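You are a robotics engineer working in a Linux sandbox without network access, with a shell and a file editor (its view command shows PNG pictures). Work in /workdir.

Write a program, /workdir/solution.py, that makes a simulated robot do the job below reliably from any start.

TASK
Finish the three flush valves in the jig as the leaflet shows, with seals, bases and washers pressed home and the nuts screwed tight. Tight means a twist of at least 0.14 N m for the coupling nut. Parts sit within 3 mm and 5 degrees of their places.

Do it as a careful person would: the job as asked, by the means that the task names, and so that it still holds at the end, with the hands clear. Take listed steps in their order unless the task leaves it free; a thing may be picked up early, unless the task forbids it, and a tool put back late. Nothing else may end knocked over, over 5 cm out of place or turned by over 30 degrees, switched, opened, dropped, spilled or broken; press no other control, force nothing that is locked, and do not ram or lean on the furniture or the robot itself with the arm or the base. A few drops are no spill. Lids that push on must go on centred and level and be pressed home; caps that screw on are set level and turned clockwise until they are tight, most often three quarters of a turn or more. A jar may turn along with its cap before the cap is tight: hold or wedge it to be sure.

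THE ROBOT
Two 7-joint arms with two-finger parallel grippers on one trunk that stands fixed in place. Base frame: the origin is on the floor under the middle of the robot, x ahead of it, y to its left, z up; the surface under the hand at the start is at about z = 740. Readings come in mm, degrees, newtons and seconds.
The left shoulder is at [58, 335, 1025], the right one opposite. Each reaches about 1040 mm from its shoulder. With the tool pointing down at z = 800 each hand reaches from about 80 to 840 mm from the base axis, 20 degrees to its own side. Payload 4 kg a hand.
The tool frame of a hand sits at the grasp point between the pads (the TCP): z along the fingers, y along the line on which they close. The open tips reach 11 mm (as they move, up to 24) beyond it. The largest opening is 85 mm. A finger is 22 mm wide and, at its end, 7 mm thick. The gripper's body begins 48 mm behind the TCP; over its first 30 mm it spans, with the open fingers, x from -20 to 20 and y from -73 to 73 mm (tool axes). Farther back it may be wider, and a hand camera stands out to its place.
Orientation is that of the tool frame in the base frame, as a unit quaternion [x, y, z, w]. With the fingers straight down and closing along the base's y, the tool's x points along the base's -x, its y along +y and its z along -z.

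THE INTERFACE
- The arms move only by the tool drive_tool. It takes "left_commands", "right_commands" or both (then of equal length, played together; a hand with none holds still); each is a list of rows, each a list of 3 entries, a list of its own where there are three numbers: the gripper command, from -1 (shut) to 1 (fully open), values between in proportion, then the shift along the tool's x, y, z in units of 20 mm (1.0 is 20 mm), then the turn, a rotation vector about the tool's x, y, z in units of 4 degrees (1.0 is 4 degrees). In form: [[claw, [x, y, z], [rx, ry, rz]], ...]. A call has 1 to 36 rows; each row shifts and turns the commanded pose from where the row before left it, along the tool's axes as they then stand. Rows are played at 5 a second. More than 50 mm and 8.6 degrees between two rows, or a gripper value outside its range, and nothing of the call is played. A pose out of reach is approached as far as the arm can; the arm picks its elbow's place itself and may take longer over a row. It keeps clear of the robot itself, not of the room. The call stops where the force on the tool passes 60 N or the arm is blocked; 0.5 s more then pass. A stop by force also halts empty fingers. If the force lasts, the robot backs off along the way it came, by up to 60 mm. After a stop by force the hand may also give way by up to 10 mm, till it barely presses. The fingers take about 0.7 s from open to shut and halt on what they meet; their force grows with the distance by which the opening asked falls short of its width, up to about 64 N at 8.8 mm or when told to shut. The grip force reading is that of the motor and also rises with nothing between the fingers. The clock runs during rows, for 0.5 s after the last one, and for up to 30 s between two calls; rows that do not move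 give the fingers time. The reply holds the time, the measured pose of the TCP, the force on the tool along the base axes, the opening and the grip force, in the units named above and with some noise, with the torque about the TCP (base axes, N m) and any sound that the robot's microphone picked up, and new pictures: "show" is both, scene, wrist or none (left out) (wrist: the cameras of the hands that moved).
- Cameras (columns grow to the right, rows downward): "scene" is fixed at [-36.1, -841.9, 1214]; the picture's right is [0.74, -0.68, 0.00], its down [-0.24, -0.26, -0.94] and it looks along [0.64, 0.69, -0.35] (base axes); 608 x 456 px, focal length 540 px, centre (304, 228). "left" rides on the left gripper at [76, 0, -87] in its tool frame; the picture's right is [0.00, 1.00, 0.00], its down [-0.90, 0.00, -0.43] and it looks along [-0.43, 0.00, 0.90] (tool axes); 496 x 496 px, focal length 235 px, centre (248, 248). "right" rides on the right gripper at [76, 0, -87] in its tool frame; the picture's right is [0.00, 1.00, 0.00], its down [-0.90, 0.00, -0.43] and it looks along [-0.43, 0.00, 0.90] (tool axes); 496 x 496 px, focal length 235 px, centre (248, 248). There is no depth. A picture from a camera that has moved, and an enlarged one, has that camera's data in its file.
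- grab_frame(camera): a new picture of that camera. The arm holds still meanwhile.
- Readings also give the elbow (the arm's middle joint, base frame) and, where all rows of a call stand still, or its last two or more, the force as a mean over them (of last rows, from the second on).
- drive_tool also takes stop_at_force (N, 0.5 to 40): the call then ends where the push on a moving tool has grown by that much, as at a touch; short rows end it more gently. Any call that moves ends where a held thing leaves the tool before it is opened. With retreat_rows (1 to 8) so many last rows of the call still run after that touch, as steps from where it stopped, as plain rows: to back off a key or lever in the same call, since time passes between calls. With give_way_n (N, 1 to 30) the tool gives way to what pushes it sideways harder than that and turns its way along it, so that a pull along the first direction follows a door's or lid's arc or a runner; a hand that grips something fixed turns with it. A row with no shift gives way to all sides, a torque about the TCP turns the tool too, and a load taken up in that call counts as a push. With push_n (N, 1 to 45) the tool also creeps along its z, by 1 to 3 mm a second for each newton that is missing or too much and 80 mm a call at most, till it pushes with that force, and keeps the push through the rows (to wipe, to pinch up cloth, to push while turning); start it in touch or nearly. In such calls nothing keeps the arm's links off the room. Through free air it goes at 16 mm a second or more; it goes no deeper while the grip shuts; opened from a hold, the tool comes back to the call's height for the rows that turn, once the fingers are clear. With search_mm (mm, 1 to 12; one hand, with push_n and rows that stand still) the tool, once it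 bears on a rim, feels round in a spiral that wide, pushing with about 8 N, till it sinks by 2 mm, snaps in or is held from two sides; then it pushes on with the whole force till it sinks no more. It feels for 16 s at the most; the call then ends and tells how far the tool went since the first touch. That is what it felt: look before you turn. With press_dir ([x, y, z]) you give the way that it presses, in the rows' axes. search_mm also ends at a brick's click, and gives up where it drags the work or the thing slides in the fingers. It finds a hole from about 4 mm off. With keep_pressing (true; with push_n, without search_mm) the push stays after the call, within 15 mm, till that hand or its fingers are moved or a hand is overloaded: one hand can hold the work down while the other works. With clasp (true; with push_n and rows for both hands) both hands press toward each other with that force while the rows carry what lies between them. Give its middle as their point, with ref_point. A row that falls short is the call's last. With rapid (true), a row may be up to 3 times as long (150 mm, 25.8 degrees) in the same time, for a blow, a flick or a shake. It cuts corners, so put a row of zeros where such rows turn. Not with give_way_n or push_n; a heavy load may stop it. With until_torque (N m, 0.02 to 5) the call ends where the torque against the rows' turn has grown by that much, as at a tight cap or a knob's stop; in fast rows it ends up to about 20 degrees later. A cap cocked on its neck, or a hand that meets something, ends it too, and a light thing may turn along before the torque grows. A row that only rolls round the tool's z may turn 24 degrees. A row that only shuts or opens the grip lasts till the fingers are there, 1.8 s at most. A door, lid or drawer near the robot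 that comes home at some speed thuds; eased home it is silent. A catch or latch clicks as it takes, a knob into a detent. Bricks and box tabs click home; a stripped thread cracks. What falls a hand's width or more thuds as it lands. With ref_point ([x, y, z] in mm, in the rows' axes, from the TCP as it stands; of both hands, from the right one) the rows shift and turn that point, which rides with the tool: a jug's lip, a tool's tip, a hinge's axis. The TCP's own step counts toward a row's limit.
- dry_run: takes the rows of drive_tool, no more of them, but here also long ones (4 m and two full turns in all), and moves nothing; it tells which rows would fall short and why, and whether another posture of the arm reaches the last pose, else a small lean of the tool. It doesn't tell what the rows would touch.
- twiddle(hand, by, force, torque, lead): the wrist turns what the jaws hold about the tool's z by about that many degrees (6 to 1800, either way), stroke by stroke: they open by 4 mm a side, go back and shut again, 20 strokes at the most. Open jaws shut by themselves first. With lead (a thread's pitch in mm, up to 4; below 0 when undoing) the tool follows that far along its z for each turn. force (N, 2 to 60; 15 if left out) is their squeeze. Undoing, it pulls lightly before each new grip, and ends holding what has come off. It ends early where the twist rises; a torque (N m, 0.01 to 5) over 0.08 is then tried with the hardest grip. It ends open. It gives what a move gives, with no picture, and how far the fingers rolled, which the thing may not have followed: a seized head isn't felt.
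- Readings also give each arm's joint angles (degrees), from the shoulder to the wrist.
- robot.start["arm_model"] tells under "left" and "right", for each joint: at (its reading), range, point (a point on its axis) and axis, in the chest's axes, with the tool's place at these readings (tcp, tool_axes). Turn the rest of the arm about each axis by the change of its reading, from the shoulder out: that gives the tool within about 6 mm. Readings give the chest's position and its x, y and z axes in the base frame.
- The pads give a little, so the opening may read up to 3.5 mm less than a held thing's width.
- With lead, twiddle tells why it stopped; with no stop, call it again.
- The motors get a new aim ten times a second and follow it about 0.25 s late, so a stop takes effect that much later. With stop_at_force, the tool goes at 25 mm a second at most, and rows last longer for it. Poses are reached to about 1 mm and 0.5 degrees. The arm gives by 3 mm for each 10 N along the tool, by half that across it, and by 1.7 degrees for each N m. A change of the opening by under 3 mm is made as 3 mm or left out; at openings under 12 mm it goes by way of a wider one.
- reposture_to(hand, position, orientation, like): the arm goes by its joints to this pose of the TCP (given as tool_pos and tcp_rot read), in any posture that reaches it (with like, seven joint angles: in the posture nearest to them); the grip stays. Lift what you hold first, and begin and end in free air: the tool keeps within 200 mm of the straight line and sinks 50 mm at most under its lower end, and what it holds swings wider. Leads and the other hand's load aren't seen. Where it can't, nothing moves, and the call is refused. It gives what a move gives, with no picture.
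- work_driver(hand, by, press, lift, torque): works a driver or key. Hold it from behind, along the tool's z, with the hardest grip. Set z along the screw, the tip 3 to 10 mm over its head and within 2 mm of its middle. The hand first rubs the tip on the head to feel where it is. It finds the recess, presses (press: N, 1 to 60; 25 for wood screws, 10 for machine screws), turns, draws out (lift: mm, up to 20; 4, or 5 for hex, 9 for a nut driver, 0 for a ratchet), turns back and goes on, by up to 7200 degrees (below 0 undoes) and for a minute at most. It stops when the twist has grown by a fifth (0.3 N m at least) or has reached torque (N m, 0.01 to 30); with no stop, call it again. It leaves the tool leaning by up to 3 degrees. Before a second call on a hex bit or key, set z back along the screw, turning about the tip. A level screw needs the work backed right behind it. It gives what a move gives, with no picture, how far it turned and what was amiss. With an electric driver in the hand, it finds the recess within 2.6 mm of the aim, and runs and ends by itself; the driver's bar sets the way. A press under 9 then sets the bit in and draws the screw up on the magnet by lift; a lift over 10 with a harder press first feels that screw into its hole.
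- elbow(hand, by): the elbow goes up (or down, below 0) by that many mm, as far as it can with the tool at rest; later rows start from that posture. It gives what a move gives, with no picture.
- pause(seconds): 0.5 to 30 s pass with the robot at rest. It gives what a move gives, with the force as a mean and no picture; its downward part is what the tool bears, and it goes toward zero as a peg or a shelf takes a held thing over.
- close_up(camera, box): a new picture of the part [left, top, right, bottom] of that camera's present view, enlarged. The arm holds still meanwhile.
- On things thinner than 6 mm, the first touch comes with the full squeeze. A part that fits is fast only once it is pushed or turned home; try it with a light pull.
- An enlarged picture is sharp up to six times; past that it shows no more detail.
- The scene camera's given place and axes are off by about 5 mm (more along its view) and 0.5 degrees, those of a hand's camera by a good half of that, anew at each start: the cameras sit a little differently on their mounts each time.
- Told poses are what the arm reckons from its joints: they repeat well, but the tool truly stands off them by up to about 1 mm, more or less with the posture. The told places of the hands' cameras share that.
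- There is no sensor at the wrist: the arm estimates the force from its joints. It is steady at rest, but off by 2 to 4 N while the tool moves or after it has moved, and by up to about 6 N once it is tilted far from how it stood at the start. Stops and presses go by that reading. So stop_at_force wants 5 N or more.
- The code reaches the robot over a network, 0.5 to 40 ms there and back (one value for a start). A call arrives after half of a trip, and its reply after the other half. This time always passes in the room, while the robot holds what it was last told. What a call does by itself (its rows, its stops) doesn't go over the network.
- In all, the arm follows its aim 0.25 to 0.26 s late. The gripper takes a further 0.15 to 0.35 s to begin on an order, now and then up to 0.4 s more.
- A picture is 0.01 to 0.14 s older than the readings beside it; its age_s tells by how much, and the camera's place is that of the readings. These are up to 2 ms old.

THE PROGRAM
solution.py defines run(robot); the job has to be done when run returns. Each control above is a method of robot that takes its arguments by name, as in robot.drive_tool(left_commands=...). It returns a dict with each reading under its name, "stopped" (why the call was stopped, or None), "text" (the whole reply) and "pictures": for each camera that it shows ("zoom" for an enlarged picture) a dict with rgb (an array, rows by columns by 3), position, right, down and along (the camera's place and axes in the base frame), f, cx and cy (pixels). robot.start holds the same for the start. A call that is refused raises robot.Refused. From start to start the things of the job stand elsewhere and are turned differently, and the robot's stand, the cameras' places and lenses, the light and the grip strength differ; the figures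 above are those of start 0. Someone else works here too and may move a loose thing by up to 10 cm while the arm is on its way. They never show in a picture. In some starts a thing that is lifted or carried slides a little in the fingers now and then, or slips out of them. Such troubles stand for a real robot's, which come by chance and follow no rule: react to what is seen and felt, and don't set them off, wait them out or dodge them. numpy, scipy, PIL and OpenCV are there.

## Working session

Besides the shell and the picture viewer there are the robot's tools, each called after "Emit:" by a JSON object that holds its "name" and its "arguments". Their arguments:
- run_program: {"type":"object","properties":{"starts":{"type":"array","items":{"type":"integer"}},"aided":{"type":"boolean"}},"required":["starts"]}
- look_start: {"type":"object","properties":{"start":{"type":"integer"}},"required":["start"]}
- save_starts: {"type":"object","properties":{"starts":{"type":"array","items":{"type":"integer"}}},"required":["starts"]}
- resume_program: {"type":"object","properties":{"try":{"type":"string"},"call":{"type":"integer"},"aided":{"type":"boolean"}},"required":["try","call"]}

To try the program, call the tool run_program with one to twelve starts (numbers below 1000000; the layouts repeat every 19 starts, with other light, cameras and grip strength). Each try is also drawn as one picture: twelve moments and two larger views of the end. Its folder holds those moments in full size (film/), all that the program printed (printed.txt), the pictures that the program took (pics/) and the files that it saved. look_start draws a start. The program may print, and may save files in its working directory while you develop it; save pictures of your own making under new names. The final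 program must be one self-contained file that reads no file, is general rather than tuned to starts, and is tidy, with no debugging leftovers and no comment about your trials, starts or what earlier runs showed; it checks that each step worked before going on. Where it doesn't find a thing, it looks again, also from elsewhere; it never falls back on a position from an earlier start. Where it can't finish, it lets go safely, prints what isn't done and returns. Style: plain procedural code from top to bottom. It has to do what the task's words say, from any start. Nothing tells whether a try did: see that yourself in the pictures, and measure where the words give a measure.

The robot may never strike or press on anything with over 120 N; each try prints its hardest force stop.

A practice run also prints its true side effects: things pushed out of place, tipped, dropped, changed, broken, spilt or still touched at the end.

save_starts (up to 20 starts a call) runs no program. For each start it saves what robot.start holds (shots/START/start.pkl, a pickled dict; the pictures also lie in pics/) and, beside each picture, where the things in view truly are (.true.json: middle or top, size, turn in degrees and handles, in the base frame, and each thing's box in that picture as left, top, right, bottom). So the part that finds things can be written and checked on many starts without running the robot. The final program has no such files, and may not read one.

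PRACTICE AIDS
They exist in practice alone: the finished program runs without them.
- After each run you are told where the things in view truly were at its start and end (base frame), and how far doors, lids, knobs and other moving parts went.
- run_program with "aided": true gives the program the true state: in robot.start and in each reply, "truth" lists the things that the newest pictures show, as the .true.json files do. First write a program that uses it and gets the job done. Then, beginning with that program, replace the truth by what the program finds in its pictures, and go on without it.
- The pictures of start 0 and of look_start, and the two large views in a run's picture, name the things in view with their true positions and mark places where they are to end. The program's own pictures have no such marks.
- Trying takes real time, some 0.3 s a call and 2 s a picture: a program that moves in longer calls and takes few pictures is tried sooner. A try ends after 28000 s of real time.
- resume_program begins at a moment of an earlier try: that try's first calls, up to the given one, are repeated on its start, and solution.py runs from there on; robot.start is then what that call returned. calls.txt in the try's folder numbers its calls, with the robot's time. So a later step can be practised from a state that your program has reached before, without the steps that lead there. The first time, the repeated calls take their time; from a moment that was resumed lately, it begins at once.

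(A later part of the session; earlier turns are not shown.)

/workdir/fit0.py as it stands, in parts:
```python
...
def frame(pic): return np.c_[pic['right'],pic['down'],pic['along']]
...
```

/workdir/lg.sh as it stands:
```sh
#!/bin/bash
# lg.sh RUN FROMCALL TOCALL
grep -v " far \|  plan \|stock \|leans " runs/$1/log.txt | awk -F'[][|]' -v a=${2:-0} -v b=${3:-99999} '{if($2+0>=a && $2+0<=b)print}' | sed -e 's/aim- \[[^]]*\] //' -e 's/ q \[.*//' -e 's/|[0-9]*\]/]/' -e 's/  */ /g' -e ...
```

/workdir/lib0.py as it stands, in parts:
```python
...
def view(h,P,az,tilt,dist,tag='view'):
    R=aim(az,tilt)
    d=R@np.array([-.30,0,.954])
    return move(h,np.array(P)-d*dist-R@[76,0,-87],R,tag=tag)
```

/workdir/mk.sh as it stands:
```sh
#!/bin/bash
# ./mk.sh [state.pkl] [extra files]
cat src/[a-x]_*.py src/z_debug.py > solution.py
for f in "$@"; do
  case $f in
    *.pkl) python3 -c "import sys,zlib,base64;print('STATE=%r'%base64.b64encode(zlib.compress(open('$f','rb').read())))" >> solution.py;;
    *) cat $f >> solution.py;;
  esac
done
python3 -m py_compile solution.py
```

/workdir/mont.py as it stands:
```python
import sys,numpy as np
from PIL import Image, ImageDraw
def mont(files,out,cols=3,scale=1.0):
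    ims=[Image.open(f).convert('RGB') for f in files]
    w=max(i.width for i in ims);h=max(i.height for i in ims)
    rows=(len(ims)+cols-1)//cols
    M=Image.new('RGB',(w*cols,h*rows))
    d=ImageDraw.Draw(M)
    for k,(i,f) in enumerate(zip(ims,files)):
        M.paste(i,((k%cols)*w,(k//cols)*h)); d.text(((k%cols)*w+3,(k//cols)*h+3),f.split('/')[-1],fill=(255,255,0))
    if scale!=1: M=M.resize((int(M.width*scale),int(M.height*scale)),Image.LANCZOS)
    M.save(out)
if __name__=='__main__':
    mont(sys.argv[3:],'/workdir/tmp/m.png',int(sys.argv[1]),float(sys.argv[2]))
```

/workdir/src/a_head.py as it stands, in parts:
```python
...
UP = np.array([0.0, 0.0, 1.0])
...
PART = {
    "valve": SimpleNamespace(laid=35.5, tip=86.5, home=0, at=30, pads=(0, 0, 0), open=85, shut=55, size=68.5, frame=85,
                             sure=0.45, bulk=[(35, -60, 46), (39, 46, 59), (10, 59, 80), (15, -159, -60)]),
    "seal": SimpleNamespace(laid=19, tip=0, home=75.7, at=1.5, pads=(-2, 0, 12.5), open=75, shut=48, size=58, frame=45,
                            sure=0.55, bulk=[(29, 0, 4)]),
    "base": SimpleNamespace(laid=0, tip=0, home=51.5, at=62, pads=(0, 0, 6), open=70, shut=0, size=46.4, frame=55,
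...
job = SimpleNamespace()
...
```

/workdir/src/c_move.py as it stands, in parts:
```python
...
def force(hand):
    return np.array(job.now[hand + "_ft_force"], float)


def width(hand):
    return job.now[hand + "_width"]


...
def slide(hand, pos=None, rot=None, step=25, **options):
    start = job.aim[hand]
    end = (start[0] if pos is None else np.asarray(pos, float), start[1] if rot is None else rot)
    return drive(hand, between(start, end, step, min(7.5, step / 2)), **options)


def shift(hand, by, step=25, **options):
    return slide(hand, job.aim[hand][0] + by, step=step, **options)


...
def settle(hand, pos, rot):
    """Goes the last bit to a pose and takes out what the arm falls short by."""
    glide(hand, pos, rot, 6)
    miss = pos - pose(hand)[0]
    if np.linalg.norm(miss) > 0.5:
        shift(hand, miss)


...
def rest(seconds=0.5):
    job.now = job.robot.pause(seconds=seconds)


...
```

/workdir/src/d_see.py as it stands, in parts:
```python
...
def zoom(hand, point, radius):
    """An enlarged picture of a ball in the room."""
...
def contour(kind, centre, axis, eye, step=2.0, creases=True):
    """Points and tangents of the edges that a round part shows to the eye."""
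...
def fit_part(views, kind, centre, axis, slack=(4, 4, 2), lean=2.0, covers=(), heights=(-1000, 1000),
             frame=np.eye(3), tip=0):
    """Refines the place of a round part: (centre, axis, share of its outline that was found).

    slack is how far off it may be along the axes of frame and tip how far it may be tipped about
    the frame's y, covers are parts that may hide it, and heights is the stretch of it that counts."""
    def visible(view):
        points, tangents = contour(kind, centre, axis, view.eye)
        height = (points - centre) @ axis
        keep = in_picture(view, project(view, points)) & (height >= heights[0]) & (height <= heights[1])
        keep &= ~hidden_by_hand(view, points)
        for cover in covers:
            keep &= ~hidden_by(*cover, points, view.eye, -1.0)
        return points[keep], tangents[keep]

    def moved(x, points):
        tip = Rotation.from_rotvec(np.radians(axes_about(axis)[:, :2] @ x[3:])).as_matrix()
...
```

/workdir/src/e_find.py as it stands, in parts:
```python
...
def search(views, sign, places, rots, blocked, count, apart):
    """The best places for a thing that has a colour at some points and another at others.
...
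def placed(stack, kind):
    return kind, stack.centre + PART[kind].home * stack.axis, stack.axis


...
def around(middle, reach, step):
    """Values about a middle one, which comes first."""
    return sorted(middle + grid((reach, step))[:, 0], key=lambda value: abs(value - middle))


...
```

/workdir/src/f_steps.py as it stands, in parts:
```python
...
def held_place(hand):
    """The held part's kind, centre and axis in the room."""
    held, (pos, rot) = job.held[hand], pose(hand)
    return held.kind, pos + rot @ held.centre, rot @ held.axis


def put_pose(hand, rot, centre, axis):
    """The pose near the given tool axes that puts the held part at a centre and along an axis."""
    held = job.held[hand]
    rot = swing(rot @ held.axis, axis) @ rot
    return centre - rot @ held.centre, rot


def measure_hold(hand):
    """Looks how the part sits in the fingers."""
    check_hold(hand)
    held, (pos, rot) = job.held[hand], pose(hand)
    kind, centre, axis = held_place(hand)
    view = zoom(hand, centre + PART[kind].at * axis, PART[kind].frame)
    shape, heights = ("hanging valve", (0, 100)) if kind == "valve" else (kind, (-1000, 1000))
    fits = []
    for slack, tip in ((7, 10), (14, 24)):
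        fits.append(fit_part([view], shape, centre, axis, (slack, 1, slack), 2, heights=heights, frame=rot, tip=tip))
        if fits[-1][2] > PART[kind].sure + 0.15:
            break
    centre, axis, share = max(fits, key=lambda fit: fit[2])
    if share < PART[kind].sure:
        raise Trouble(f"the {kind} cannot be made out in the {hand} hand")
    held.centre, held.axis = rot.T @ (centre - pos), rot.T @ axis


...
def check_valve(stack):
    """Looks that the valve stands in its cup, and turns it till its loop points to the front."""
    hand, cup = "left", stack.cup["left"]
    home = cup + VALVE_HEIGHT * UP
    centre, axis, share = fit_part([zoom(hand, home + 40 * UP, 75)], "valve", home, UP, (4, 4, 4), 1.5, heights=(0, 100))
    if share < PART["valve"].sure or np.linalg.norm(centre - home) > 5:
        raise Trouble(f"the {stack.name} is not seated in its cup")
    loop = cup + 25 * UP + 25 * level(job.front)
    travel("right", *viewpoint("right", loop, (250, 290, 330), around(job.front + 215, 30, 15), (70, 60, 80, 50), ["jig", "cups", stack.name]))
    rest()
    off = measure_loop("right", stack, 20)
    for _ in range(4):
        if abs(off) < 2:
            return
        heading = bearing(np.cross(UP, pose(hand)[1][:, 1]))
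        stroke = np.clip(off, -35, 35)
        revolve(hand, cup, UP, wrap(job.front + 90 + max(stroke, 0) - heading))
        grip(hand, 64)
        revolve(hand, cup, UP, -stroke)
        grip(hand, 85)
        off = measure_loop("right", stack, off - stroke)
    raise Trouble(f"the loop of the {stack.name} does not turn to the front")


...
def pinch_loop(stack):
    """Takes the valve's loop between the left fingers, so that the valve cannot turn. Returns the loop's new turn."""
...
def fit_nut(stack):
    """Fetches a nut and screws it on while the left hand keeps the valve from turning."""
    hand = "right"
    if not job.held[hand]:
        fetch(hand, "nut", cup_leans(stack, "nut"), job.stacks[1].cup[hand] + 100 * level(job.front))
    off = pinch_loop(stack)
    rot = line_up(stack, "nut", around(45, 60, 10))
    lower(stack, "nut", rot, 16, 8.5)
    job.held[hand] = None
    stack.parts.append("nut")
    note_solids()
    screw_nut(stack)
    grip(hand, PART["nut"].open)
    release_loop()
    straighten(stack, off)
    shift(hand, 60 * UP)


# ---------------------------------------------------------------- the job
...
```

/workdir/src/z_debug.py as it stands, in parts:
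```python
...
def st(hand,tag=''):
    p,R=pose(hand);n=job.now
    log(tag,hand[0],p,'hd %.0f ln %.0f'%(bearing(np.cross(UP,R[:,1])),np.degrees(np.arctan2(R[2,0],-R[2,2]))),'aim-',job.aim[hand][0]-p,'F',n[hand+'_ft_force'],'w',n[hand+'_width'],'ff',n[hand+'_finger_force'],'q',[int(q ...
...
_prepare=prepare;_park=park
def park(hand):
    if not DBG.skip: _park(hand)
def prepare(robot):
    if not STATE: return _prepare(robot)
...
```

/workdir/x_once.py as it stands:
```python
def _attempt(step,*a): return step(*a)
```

View /workdir/tmp/m.png

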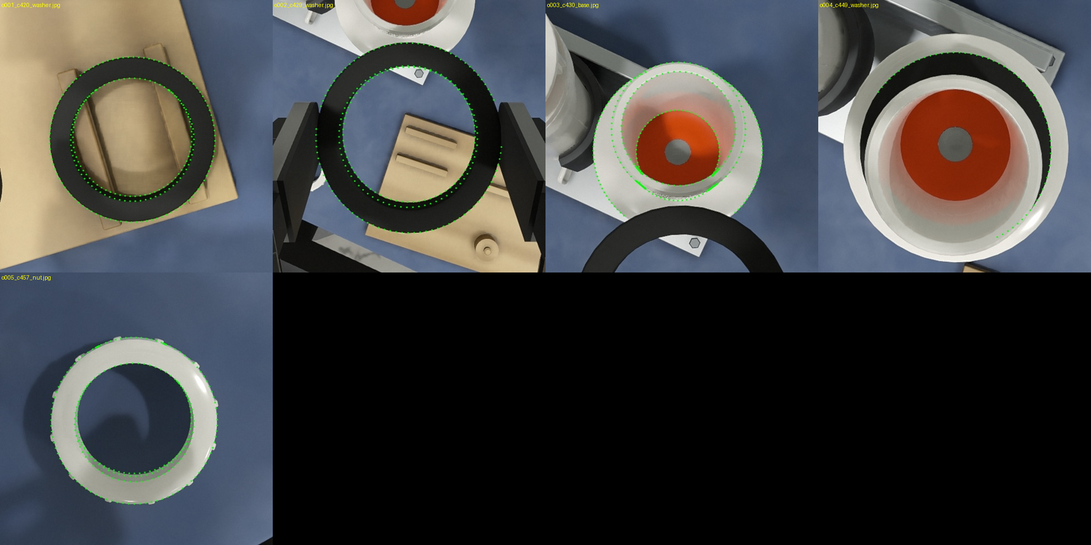

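```bash
cd /workdir && python3 - <<'E'
import re
def sub(f,a,b):
    s=open(f).read(); assert s.count(a)==1,(f,a,s.count(a)); open(f,'w').write(s.replace(a,b))
open('ed.py','w').write('''def sub(f,a,b):
    f='/workdir/src/'+[x for x in __import__('os').listdir('/workdir/src') if x.startswith(f)][0]
    s=open(f).read(); assert s.count(a)==1,(f,a,s.count(a)); open(f,'w').write(s.replace(a,b))
def func(f,name,text):
    import re
    f='/workdir/src/'+[x for x in __import__('os').listdir('/workdir/src') if x.startswith(f)][0]
    s=open(f).read(); m=re.search(r'^def '+name+r'\\(.*?(?=\\n\\n\\n|\\n*\\Z)',s,re.S|re.M); assert m,name
    new=s[:m.start()]+text.strip('\\n')+s[m.end():] if text.strip() else s[:m.start()].rstrip('\\n')+s[m.end():]
    open(f,'w').write(new)
''')
from ed import *
sub('d','''             frame=np.eye(3), tip=0):''','''             frame=np.eye(3), tip=0, squash=0.0):''')
sub('d','''    the frame's y, covers are parts that may hide it, and heights is the stretch of it that counts."""
    def visible(view):
        points, tangents = contour(kind, centre, axis, view.eye)
''','''    the frame's y, squash is by what share it is narrower along that y, covers are parts that may
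    hide it, and heights is the stretch of it that counts."""
    def visible(view):
        points, tangents = contour(kind, centre, axis, view.eye)
        points -= squash * np.outer((points - centre) @ frame[:, 1], frame[:, 1])
''')
sub('f','''    fits = []
''','''    fits, squash = [], max(1 - width(hand) / 63.8, 0) if kind == "washer" else 0
''')
sub('f','heights=heights, frame=rot, tip=tip))','(), heights, rot, tip, squash))')
sub('f','''    off = pinch_loop(stack)
''','''    park(hand)
    off = pinch_loop(stack)
''')
sub('f','''    shift(hand, 60 * UP)
''','''    shift(hand, 60 * UP)
    park("left")
''')
sub('f','(250, 290, 330), around(job.front + 215, 30, 15), (70, 60, 80, 50)','(250, 290, 220), around(job.front + 185, 15, 7.5), (55, 50, 45, 60, 65)')
E
./mk.sh runs/027_start1/state_412.pkl x_once.py
```

```text
(no output)
```

Emit:
{"name": "resume_program", "arguments": {"try": "027_start1", "call": 412, "aided": true}}

```text
start 1: the program ran to its end; ended at 740 s after 17 calls; force stops 0; side effects: none; picture: runs/030_start1/film.png
truly, at the start (base frame, mm): unsealed flush valve middle [449.0, 485.0, 776.0], turned -91.0 degrees; unsealed flush valve middle [461.0, 374.0, 776.0], turned -88.0 degrees; unsealed flush valve middle [473.0, 263.0, 776.0], turned -85.0 degrees; orange seal middle [279.0, -176.0, 761.0], turned -83.0 degrees; valve base middle [634.0, 9.0, 782.0], turned -26.0 degrees; rubber washer middle [369.0, -166.0, 759.0], turned -83.0 degrees; coupling nut middle [289.0, -40.0, 750.0], turned 162.0 degrees; orange seal middle [292.0, -284.0, 761.0], turned -83.0 degrees; valve base middle [682.0, -338.0, 782.0], turned 102.0 degrees; rubber washer middle [381.0, -273.0, 759.0], turned -83.0 degrees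; coupling nut middle [579.0, -310.0, 750.0], turned -123.0 degrees; orange seal middle [304.0, -391.0, 761.0], turned -83.0 degrees; valve base middle [694.0, -191.0, 782.0], turned 158.0 degrees; rubber washer middle [394.0, -381.0, 759.0], turned -83.0 degrees; coupling nut middle [498.0, -433.0, 750.0], turned -76.0 degrees; unsealed valve stem middle [461.0, 262.0, 775.0], slid to -0.0 (shut 0.0, open -32.0)
truly, at the end (base frame, mm): unsealed flush valve middle [500.0, 135.0, 909.0], turned -178.0 degrees; unsealed flush valve middle [500.0, 30.0, 909.0], turned -178.0 degrees; unsealed flush valve middle [500.0, -75.0, 909.0], turned -170.0 degrees; valve base middle [502.0, 135.0, 1003.0], turned -101.0 degrees; rubber washer middle [502.0, 135.0, 999.0], turned -9.0 degrees; coupling nut middle [289.0, -40.0, 750.0], turned 162.0 degrees; orange seal middle [501.0, 30.0, 987.0], turned 153.0 degrees; valve base middle [502.0, -74.0, 1003.0], turned 106.0 degrees; rubber washer middle [501.0, 30.0, 999.0], turned -160.0 degrees; coupling nut middle [579.0, -310.0, 750.0], turned -123.0 degrees; orange seal middle [502.0, -74.0, 987.0], turned 172.0 degrees; valve base middle [501.0, 30.0, 1003.0], turned 164.0 degrees; rubber washer middle [396.0, -381.0, 759.0], turned -85.0 degrees; coupling nut middle [498.0, -433.0, 750.0], turned -76.0 degrees; unsealed valve stem middle [500.0, -75.0, 897.0], slid to -0.1 (shut 0.0, open -32.0); unsealed valve stem middle [500.0, 30.0, 897.0], slid to -0.2 (shut 0.0, open -32.0)
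truly, parts that move: unsealed valve stem slides from 0 (shut) to -32 (open) mm: -0 at the start, -0.2 to -0 on the way, -0.2 at the end
CRASH Trouble('the washer cannot be made out in the right hand') measure_hold
steps done 11 real 24 s
```

```bash
cd /workdir && ./lg.sh 030_start1 420 | grep -v '^ \|^Trace' | head -40; python3 mont.py 4 0.55 runs/030_start1/o*.jpg runs/030_start1/film/*1[01]*
```

```text
[420] fit washer [394. -380.7 755.3] moved [-0.1 -0. -0.7] axis [-0. 0.1] share 0.91 o1 TRUTH err [-0. 0.3 -0.7] tilt 0 yaw -83.0
[423] grip 62 r [393.7 -384.4 773.3] hd 80 ln 25 F [0.1, 0.8, 1.5] w 61.60 ff 0.80
[427] travel r [445.2 -102.5 1085.5] hd 25 ln 24 F [0.0, 1.7, 2.4] w 61.10 ff 0.00
[429] fit washer [440.2 -103.5 1073.7] moved [-8. -2.7 5.7] axis [-1.8 -0.1] share 0.10 o2 TRUTH err [-60.9 -133.5 77.7] tilt 1 yaw -160.0
[429] fit washer [431. -108.5 1073.9] moved [-17.2 -7.8 5.9] axis [8.7 4.3] share 0.12 o3 TRUTH err [-69.5 -138.3 77.8] tilt 1 yaw -160.0
[429] TROUBLE the washer cannot be made out in the right hand
```

View /workdir/tmp/m.png

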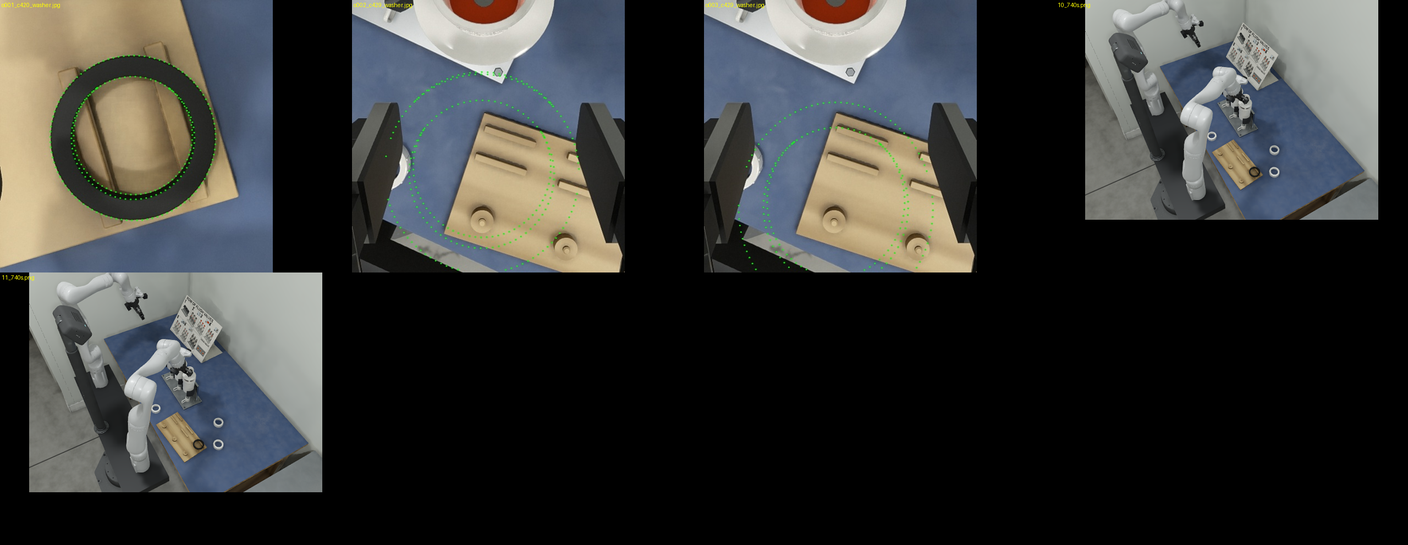

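```bash
cd /workdir && for r in 027_start0 027_start2; do echo $r; ./lg.sh $r 300 | grep -A3 "fit washer.* 75[0-9]\.\?[0-9]\?\] moved" | grep -v "^--" | sed -e 's/moved.*TRUTH//' | cut -c1-130 | grep -v TROUBLE | grep -v "grip 78"; done; grep -n "washer" x*.py | head -20
```

```text
027_start0
[356] fit washer [521.4 -152. 755.1]  err [-0.6 -0. -0.9] tilt 0 yaw -91.0
[360] grip 50 r [519.6 -155.8 776.5] hd 60 ln 30 F [-1.8, 0.3, 6.6] w 52.10
[368] fit washer [516.5 -258.9 755.]  err [-0.5 0.1 -1.] tilt 0 yaw -92.0
[372] grip 50 r [514.6 -263.2 775.9] hd 60 ln 30 F [-1.0, -1.3, 6.9] w 52.10
[380] fit washer [521.6 -150.7 755.]  err [-0.4 -0.7 -1.] tilt 0 yaw -87.0
[384] grip 50 r [518.4 -155.5 773.5] hd 60 ln 30 F [-0.6, 0.8, -0.8] w 55.90
[393] fit washer [512.9 -257.1 755.]  err [-1.1 -0.1 -1.] tilt 0 yaw -89.0
[396] grip 50 r [511.3 -261.3 774.4] hd 60 ln 30 F [-1.1, -0.6, 5.3] w 52.10
[404] fit washer [524.3 -150.9 755.]  err [-0.7 -0.9 -1.] tilt 0 yaw -87.0
[408] grip 50 r [522.6 -155.1 774.9] hd 60 ln 30 F [-0.2, 1.2, 6.1] w 51.60
027_start2
[353] fit washer [487.7 -172.9 755.5]  err [1.7 -0.9 -0.5] tilt 0 yaw -92.0
[356] grip 50 r [486.9 -175.8 776.2] hd 60 ln 25 F [0.8, 0.8, 6.3] w 52.00
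[365] fit washer [481.6 -280.3 755.4]  err [1.6 -1.3 -0.6] tilt 0 yaw -93.0
[368] >> drive_tool stopped in row 1 (right hand): the held thing left the tool F [1.4, 1.5, 4.1] 
[368] grip 50 r [480.5 -283.8 776.6] hd 60 ln 25 F [1.4, 1.5, 4.1] w 50.90
[376] fit washer [486.4 -170.9 755.5]  err [1.4 -0.9 -0.5] tilt 0 yaw -96.0
[380] >> drive_tool stopped in row 1 (right hand): the held thing left the tool F [-0.3, 0.4, 0.4] 
[380] grip 50 r [485.3 -172.2 779.4] hd 60 ln 25 F [-0.3, 0.4, 0.4] w 50.90
[389] fit washer [474.9 -280.3 755.6]  err [0.9 -1.3 -0.4] tilt 0 yaw -96.0
[392] grip 50 r [472.9 -283.3 773.3] hd 60 ln 25 F [-0.4, 1.4, 0.2] w 62.40
[398] travel r [542. 105.4 1086.5] hd 25 ln 25 F [-1.2, -0.3, -1.1] w 64.00
[400] fit washer [546. 105.6 1069.6]  err [0. -0.5 -0.4] tilt 1 yaw -130.0
[438] fit washer [495.5 -171.7 755.3]  err [1.5 -1.7 -0.7] tilt 0 yaw -97.0
[442] grip 50 r [493.7 -174.1 776.8] hd 50 ln 25 F [0.2, 1.2, 8.9] w 52.50
[451] fit washer [451.8 -383.1 755.2]  err [0.8 -1.1 -0.8] tilt 0 yaw -101.0
[455] grip 50 r [450.1 -385.2 773.3] hd 60 ln 25 F [-0.2, 2.5, 1.5] w 51.50
[464] fit washer [497. -172.3 755.6]  err [1.1 -1.3 -0.4] tilt 0 yaw -95.0
[468] grip 50 r [495.6 -174.8 776.6] hd 50 ln 25 F [0.4, 0.8, 7.1] w 52.00
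[499] fit washer [498.8 -172.9 755.3]  err [0.8 -0.9 -0.7] tilt 0 yaw -96.0
[503] grip 50 r [497.3 -174.8 776.2] hd 50 ln 25 F [-0.1, 0.8, 7.9] w 51.50
[512] fit washer [450. -382. 755.3]  err [1. -1. -0.7] tilt 0 yaw -103.0
[516] grip 50 r [448.5 -384.9 772.6] hd 60 ln 25 F [0.3, 1.1, 2.1] w 51.20
x6.py:7:    cl,al,s=in_hand('right','washer',cl,al,45,slack=(3,1,3),tip=8);job.load['right']=np.array([np.r_[cl,33]])
x6.py:11:    cl,al,s=in_hand('right','washer',cl,al,45,slack=(3,1,3),tip=8)
x6.py:13:    b,a,s=fit_part([zoom('right',top-[0,0,25],50)],'base',b,a,slack=(3,3,1),lean=1,heights=(25,100),covers=[('washer',p+R@cl,R@al)])
x8.py:13:    b,a,s=fit_part([zoom('right',top-[0,0,25],50)],'base',b,a,slack=(3,3,1),lean=1,heights=(25,100),covers=[('nut',p+R@cl,R@al),('washer',b+35*a,a)])
```

```bash
cd /workdir && cat > x_a.py <<'E'
PART['washer'].shut=57;PART['washer'].size=60.5
_lw=lower
def lower(stack,kind,rot,start,touch):
    if kind!='washer': return _lw(stack,kind,rot,start,touch)
    h='right';_,c,ax=placed(stack,kind)
    settle(h,*put_pose(h,rot,c+start*ax,ax));rest();free=force(h)[2]
    for k,z in enumerate((49,46,43,40,36,30,20,10)):
        slide(h,*put_pose(h,rot,c+z*ax,ax),3,stop_at_force=7);st(h,'z%d'%z)
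        if k in (0,2,4,6): cv2.imwrite('a%d.jpg'%k,zoom(h,held_place(h)[1],45).rgb[...,::-1].astype(np.uint8))
    slide(h,*put_pose(h,rot,c-6*ax,ax),3,stop_at_force=7);st(h,'end')
    return free
E
./mk.sh runs/027_start1/state_412.pkl x_once.py x_a.py
```

```text
(no output)
```

Emit:
{"name": "resume_program", "arguments": {"try": "027_start1", "call": 412, "aided": true}}

```text
start 1: the program ran to its end; ended at 1138 s after 263 calls; force stops 0; side effects: vj nut1 is still touched; vj valve3 stem is still touched; picture: runs/031_start1/film.png
truly, at the start (base frame, mm): unsealed flush valve middle [449.0, 485.0, 776.0], turned -91.0 degrees; unsealed flush valve middle [461.0, 374.0, 776.0], turned -88.0 degrees; unsealed flush valve middle [473.0, 263.0, 776.0], turned -85.0 degrees; orange seal middle [279.0, -176.0, 761.0], turned -83.0 degrees; valve base middle [634.0, 9.0, 782.0], turned -26.0 degrees; rubber washer middle [369.0, -166.0, 759.0], turned -83.0 degrees; coupling nut middle [289.0, -40.0, 750.0], turned 162.0 degrees; orange seal middle [292.0, -284.0, 761.0], turned -83.0 degrees; valve base middle [682.0, -338.0, 782.0], turned 102.0 degrees; rubber washer middle [381.0, -273.0, 759.0], turned -83.0 degrees; coupling nut middle [579.0, -310.0, 750.0], turned -123.0 degrees; orange seal middle [304.0, -391.0, 761.0], turned -83.0 degrees; valve base middle [694.0, -191.0, 782.0], turned 158.0 degrees; rubber washer middle [394.0, -381.0, 759.0], turned -83.0 degrees; coupling nut middle [498.0, -433.0, 750.0], turned -76.0 degrees; unsealed valve stem middle [461.0, 262.0, 775.0], slid to -0.0 (shut 0.0, open -32.0)
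truly, at the end (base frame, mm): unsealed flush valve middle [500.0, 135.0, 909.0], turned -178.0 degrees; unsealed flush valve middle [500.0, 30.0, 909.0], turned -178.0 degrees; unsealed flush valve middle [500.0, -75.0, 910.0], turned 156.0 degrees; valve base middle [502.0, 135.0, 1003.0], turned -101.0 degrees; rubber washer middle [502.0, 135.0, 999.0], turned -9.0 degrees; coupling nut middle [502.0, -75.0, 1045.0], turned 174.0 degrees; orange seal middle [501.0, 30.0, 987.0], turned 153.0 degrees; valve base middle [500.0, -75.0, 1005.0], turned 33.0 degrees; rubber washer middle [501.0, 30.0, 999.0], turned -160.0 degrees; coupling nut middle [579.0, -310.0, 750.0], turned -123.0 degrees; orange seal middle [499.0, -75.0, 987.0], turned 138.0 degrees; valve base middle [501.0, 30.0, 1003.0], turned 164.0 degrees; rubber washer middle [500.0, -75.0, 1001.0], turned 146.0 degrees; coupling nut middle [498.0, -433.0, 750.0], turned -76.0 degrees; unsealed valve stem middle [500.0, -76.0, 897.0], slid to -0.5 (shut 0.0, open -32.0); unsealed valve stem middle [500.0, 30.0, 897.0], slid to -0.2 (shut 0.0, open -32.0)
truly, parts that move: unsealed valve stem slides from 0 (shut) to -32 (open) mm: -0 at the start, -0.8 to 0.4 on the way, -0.2 at the end
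CRASH Trouble('the nut on the right valve does not get tight') screw_nut
steps done 12 real 658 s
```

```bash
cd /workdir; ./lg.sh 031_start1 420 | grep -v '^ \|^Trace' | cut -c1-170 | head -90; python3 mont.py 4 0.5 runs/031_start1/a*.jpg runs/031_start1/o00[2-9]*.jpg
```

```text
[420] fit washer [394.1 -380.7 755.4] moved [-0.1 0.3 -0.6] axis [-0. 0.1] share 0.90 o1 TRUTH err [0.1 0.3 -0.6] tilt 0 yaw -83.0
[424] grip 57 r [394.2 -384.1 773.9] hd 80 ln 25 F [0.1, 0.6, 1.8] w 57.60 ff 1.20
[428] travel r [446.1 -102.4 1086.5] hd 25 ln 24 F [0.4, 1.3, 1.7] w 57.60 ff 0.50
[430] fit washer [450.1 -101.4 1067.1] moved [1.5 -1. -0.6] axis [2.3 2.3] share 0.65 o2 TRUTH err [-0.7 -0.3 -1.9] tilt 1 yaw -140.0
[430] hold [-2.6 0.8 16.5] lean 26.8 roll -1.1
[431] fit base [500.7 -75.5 960.4] moved [-0.4 0.5 -0.4] axis [1.1 0.3] share 0.85 o3 TRUTH err [-0.5 -1.3 -1.1] tilt 1 yaw 106.0
[436] z49 r [497.7 -76.7 1062.8] hd 25 ln 26 F [-1.2, 1.2, 2.3] w 57.60 ff 1.40
[438] z46 r [497.2 -76.1 1060.2] hd 25 ln 26 F [0.1, 1.0, 2.8] w 57.60 ff 0.70
[439] z43 r [496.5 -76.9 1057.1] hd 25 ln 26 F [-0.7, 1.3, 2.4] w 62.10 ff 15.80
[441] z40 r [497.1 -76.7 1053.4] hd 25 ln 26 F [-0.5, 1.3, 2.1] w 63.20 ff 31.30
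[442] z36 r [497.3 -76.3 1050.] hd 25 ln 26 F [-0.4, 0.7, 1.8] w 63.20 ff 31.60
[444] z30 r [497.2 -76.3 1043.8] hd 25 ln 26 F [-0.5, -0.8, 1.7] w 63.20 ff 32.40
[445] z20 r [496.8 -76.7 1034.2] hd 25 ln 26 F [0.7, 1.0, 1.5] w 63.20 ff 31.40
[447] z10 r [496. -76.2 1023.8] hd 25 ln 26 F [-1.1, 0.7, 1.2] w 63.20 ff 31.60
[448] end r [496.8 -76.4 1016.8] hd 25 ln 26 F [-0.6, 0.7, 3.6] w 63.20 ff 31.80
[448] press False r [496.8 -76.4 1016.8] hd 25 ln 26 F [-0.6, 0.7, 3.6] w 63.20 ff 31.80
[449] grip 78 r [496.8 -76.4 1016.8] hd 25 ln 26 F [-0.8, 1.4, 2.2] w 78.10 ff 0.10
[451] grip 50 r [501.1 -75.8 1042.6] hd 25 ln 26 F [0.2, 1.5, 1.6] w 49.90 ff 0.00
[455] >> drive_tool heard: snap F [0.4, -1.7, 15.1] 15
[457] press True r [501.1 -75.6 1025.4] hd 25 ln 26 F [-0.3, -0.5, 2.3] w 49.90 ff 0.10
[459] grip 78 r [500.7 -76.1 1030.7] hd 25 ln 26 F [-1.9, -0.7, 1.3] w 78.10 ff 0.10
[462] fit washer [499.4 -76.6 993.6] moved [-2.1 -1.1 -1.8] axis [0.9 0.2] share 1.00 o4 TRUTH err [-0.6 -0.6 -2.4] tilt 0 yaw -141.0
[462] ===== fit_nut right valve real 57
[465] travel r [233.9 -19.7 962.1] hd -20 ln 20 F [0.0, -0.2, 1.5] w 78.10 ff 0.00
[468] travel r [285.4 -39.9 808.4] hd -30 ln 25 F [-0.3, 0.1, 1.1] w 78.10 ff 0.00
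[470] fit nut [289.6 -41.8 739.1] moved [0.1 -0. -0.9] axis [-0.1 0.] share 0.78 o5 TRUTH err [0.5 -1.8 -0.9] tilt 0 yaw 162.0
[474] grip 0 r [286.6 -39.3 763.5] hd -30 ln 25 F [-0.9, -0.2, 1.7] w 57.90 ff 48.30
[480] travel r [430.2 -440.2 1100.1] hd 0 ln 18 F [0.1, 1.6, 1.6] w 57.90 ff 48.80
[481] grip 45 l [430.1 440.2 1100.2] hd -0 ln 18 F [1.3, -3.6, 0.7] w 45.10 ff 0.00
[486] travel l [389.5 -75.4 802.7] hd 0 ln 57 F [0.2, -3.2, 1.8] w 45.10 ff 0.00
[489] grip 0 l [452.8 -75.7 779.3] hd 0 ln 57 F [-0.2, -2.6, 0.6] w 4.80 ff 46.10
[491] travel r [457.4 -119.2 1092.9] hd 45 ln 24 F [-0.5, 0.7, 2.8] w 57.90 ff 48.60
[493] fit nut [459.4 -119. 1068.5] moved [-0.8 -1.7 0.] axis [2. 1.5] share 0.71 o6 TRUTH err [-0.3 -0.8 -1.5] tilt 1 yaw -123.0
[493] hold [-2.7 1.3 11.3] lean 26.3 roll 0.1
[494] fit base [499.3 -76.1 961.2] moved [-1.7 -0.3 0.8] axis [-0.2 0.] share 0.72 o7 TRUTH err [-0.9 -1. -0.3] tilt 0 yaw 96.0
[499] lower 4.6 r [495.9 -76.9 1062.2] hd 45 ln 26 F [-1.0, 0.9, 4.0] w 57.90 ff 48.00
[499] strokes (np.int64(75), np.int64(-25))
[501] stroke 70.44 -0.01 1062.00
[505] stroke 170.99 0.03 1060.30
[509] stroke 271.34 -0.12 1055.20
[513] stroke 371.48 -0.16 1055.30
[517] stroke 471.69 -0.07 1055.40
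[521] stroke 572.01 0.00 1055.60
[525] stroke 672.62 0.03 1056.50
[529] stroke 772.79 0.05 1055.00
[533] stroke 872.76 0.05 1052.20
[537] stroke 973.14 -0.06 1052.20
[541] stroke 1073.01 0.25 1051.60
[544] >> drive_tool stopped in row 3 (right hand): the torque grew by the amount asked F [-0.3, -1.0, 3.3] 
[545] stroke 1079.28 -0.22 1053.40
[548] >> drive_tool stopped in row 3 (right hand): the torque grew by the amount asked F [-0.4, 0.0, 0.7] 
[549] stroke 1084.28 -0.06 1053.40
[552] >> drive_tool stopped in row 3 (right hand): the torque grew by the amount asked F [-1.2, -0.1, 1.1] 
[553] stroke 1089.28 -0.14 1054.30
[556] >> drive_tool stopped in row 3 (right hand): the torque grew by the amount asked F [-0.9, 1.0, 0.8] 
[557] stroke 1095.23 -0.08 1054.50
[560] >> drive_tool stopped in row 3 (right hand): the torque grew by the amount asked F [-2.7, 0.0, 3.0] 
[561] stroke 1101.80 -0.24 1055.50
[564] >> drive_tool stopped in row 3 (right hand): the torque grew by the amount asked F [-0.4, 0.4, 1.7] 
[565] stroke 1106.80 -0.02 1056.00
[568] >> drive_tool stopped in row 3 (right hand): the torque grew by the amount asked F [-0.9, -0.9, 5.0] 
[569] stroke 1111.91 -0.04 1056.40
[572] >> drive_tool stopped in row 3 (right hand): the torque grew by the amount asked F [-1.6, 0.3, 2.3] 
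[573] stroke 1117.97 -0.08 1056.80
[576] >> drive_tool stopped in row 3 (right hand): the torque grew by the amount asked F [-1.3, -0.1, 1.4] 
[577] stroke 1123.08 -0.12 1057.40
[580] >> drive_tool stopped in row 3 (right hand): the torque grew by the amount asked F [-0.9, -0.3, 0.3] 
[581] stroke 1128.44 -0.03 1057.80
[584] >> drive_tool stopped in row 3 (right hand): the torque grew by the amount asked F [-0.5, -0.4, 2.2] 
[585] stroke 1133.44 -0.10 1057.90
[588] >> drive_tool stopped in row 3 (right hand): the torque grew by the amount asked F [-1.7, -1.4, 0.2] 
[589] stroke 1138.44 -0.11 1058.20
[592] >> drive_tool stopped in row 3 (right hand): the torque grew by the amount asked F [-0.8, 0.3, 2.0] 
[593] stroke 1146.15 -0.12 1058.40
[596] >> drive_tool stopped in row 3 (right hand): the torque grew by the amount asked F [-1.4, 1.5, 1.9] 
[597] stroke 1151.15 -0.15 1059.00
[600] >> drive_tool stopped in row 3 (right hand): the torque grew by the amount asked F [-1.4, -0.4, 1.9] 
[601] stroke 1156.30 0.03 1058.90
[604] >> drive_tool stopped in row 3 (right hand): the torque grew by the amount asked F [-0.1, 0.9, 1.0] 
[605] stroke 1161.30 -0.23 1059.60
[608] >> drive_tool stopped in row 3 (right hand): the torque grew by the amount asked F [-0.4, 1.3, 2.7] 
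[609] stroke 1166.30 -0.06 1060.20
[612] >> drive_tool stopped in row 3 (right hand): the torque grew by the amount asked F [-1.4, 0.3, 1.0] 
[613] stroke 1171.30 -0.13 1060.10
[616] >> drive_tool stopped in row 3 (right hand): the torque grew by the amount asked F [-1.1, 1.1, 1.3] 
[617] stroke 1176.30 -0.05 1060.50
[620] >> drive_tool stopped in row 3 (right hand): the torque grew by the amount asked F [-1.7, 0.7, 1.2] 
[621] stroke 1181.30 0.01 1060.90
[624] >> drive_tool stopped in row 3 (right hand): the torque grew by the amount asked F [-1.8, -2.0, 1.9] 
[625] stroke 1186.30 -0.10 1061.60
```

View /workdir/tmp/m.png

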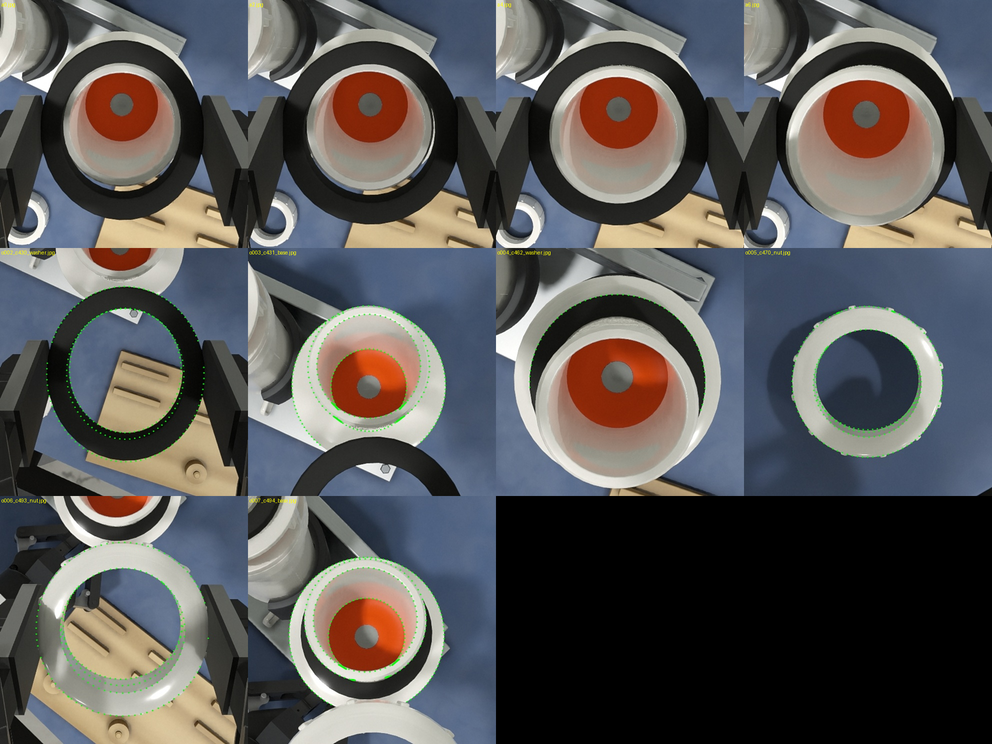

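```bash
cd /workdir && for r in 027_start0 027_start2; do n=$(grep -m1 TROUBLE runs/$r/log.txt | awk -F'[][|]' '{print $2}'); echo $r; ./lg.sh $r $((n-18)) $((n+14)) | cut -c1-170; done
```

```text
027_start0
[33] travel l [656.8 316.3 857.4] hd 3 ln -12 F [1.4, 0.8, 1.9] w 85.20
[35] fit valve [624. 313.8 775.7] moved [-0.1 -0.5 0.1] axis [57.1 2.9] share 0.87 o1 TRUTH err [1. 0.8 -0.3] tilt 86 yaw -85.0
[39] grip 55 l [656.8 315.6 778.6] hd 3 ln -11 F [-0.8, 0.1, 4.1] w 72.70
[44] travel l [652.3 -24.2 1147.2] hd -100 ln 75 F [0.4, 0.9, 0.5] w 72.50
[46] fit hanging valve [655. -27.9 1114.9] moved [2.9 -2.7 0.3] axis [-1.7 1.9] share 0.59 o2 TRUTH err [0. -1.9 -2.1] tilt 2 yaw -160.0
[46] fit hanging valve [654.7 -28.1 1114.7] moved [2.6 -2.9 0.1] axis [-1.4 2.] share 0.56 o3 TRUTH err [-0.3 -2.1 -2.3] tilt 2 yaw -160.0
[46] hold [0.9 -2.1 2.2] lean 73.7 roll 1.9
[50] TROUBLE the valve does not go down into its cup
[50] ===== fit_valve right valve real 102
[51] travel l [649.9 -21.8 1148.1] hd -100 ln 73 F [0.0, 0.5, 1.3] w 72.00
[53] fit hanging valve [652.6 -22.9 1116.2] moved [0.9 1.6 1.3] axis [0. -1.4] share 0.77 o4 TRUTH err [1.6 0.1 -0.8] tilt 2 yaw -160.0
[53] hold [1.8 -2.9 0.7] lean 74.7 roll 1.7
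[56] grip 85 l [650.2 -23.8 939.1] hd -100 ln 75 F [0.8, 0.8, 1.6] w 85.20
[57] fit valve [650.7 -25.4 909.] moved [-1. -0.6 -0.5] axis [0.9 -0.8] share 0.70 o5 TRUTH err [0.7 -0.4 -1.] tilt 1 yaw -158.0
[59] travel r [559. -169.9 867.4] hd 65 ln 60 F [-1.3, -0.1, 1.9] w 85.20
[61] fit valve [647.5 -23. 908.4] moved [-4.2 1.8 -1.1] axis [0.1 -0.1] share 0.70 o6 TRUTH err [-2.5 2. -1.6] tilt 1 yaw -158.0
[61] loop -161.5 merit 0.78 o7
[63] grip 64 l [649.1 -24.2 938.8] hd -71 ln 75 F [-1.6, -0.1, 1.9] w 69.10
027_start2
[56] fit valve [602.1 -75.9 908.2] moved [1.4 -0.8 -1.3] axis [-0.1 0.1] share 0.70 o4 TRUTH err [2.1 -0.9 -0.8] tilt 0 yaw -159.0
[56] loop -163.9 merit 0.69 o5
[58] grip 64 l [600.8 -71.9 941.5] hd -74 ln 77 F [-5.7, -0.4, 0.6] w 68.80
[60] grip 85 l [602.8 -71.7 941.4] hd -90 ln 77 F [-1.7, -0.8, -0.9] w 84.80
[61] fit valve [600.7 -75.1 908.9] moved [-0.1 0. -0.6] axis [0. -0.] share 0.67 o6 TRUTH err [0.7 -0.1 -0.1] tilt 1 yaw -175.0
[61] loop 178.1 merit 0.67 o7
[62] ===== fit_valve middle valve real 108
[64] travel l [576.6 374.9 999.2] hd -0 ln -7 F [-0.4, 0.7, 1.0] w 84.80
[67] travel l [593.2 374.9 857.4] hd 0 ln -11 F [-1.1, 1.1, 1.2] w 84.80
[69] fit valve [561.2 375.5 776.6] moved [0.5 0.4 1.] axis [57.2 0.1] share 0.88 o8 TRUTH err [0.2 0.5 0.6] tilt 86 yaw -88.0
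[73] grip 55 l [595.5 376.5 779.5] hd -0 ln -11 F [-0.8, 0.6, 0.5] w 76.50
[73] TROUBLE the valve is no longer in the left hand
[74] grip 85 l [595.4 376.5 779.4] hd -0 ln -11 F [-1.0, 0.6, 0.6] w 85.10
[75] ===== fit_valve middle valve real 123
[76] travel l [564.4 485.3 999.6] hd -3 ln -7 F [0.1, -0.7, 0.9] w 85.10
[79] travel l [581.8 484.1 856.9] hd -3 ln -8 F [-0.3, 0.2, 2.3] w 85.10
[81] fit valve [549.3 486. 776.4] moved [0.3 0.1 0.9] axis [57.1 -2.9] share 0.86 o9 TRUTH err [0.3 1. 0.4] tilt 86 yaw -91.0
[85] grip 55 l [582.6 484. 779.5] hd -3 ln -8 F [-1.8, -0.2, 4.1] w 72.30
```

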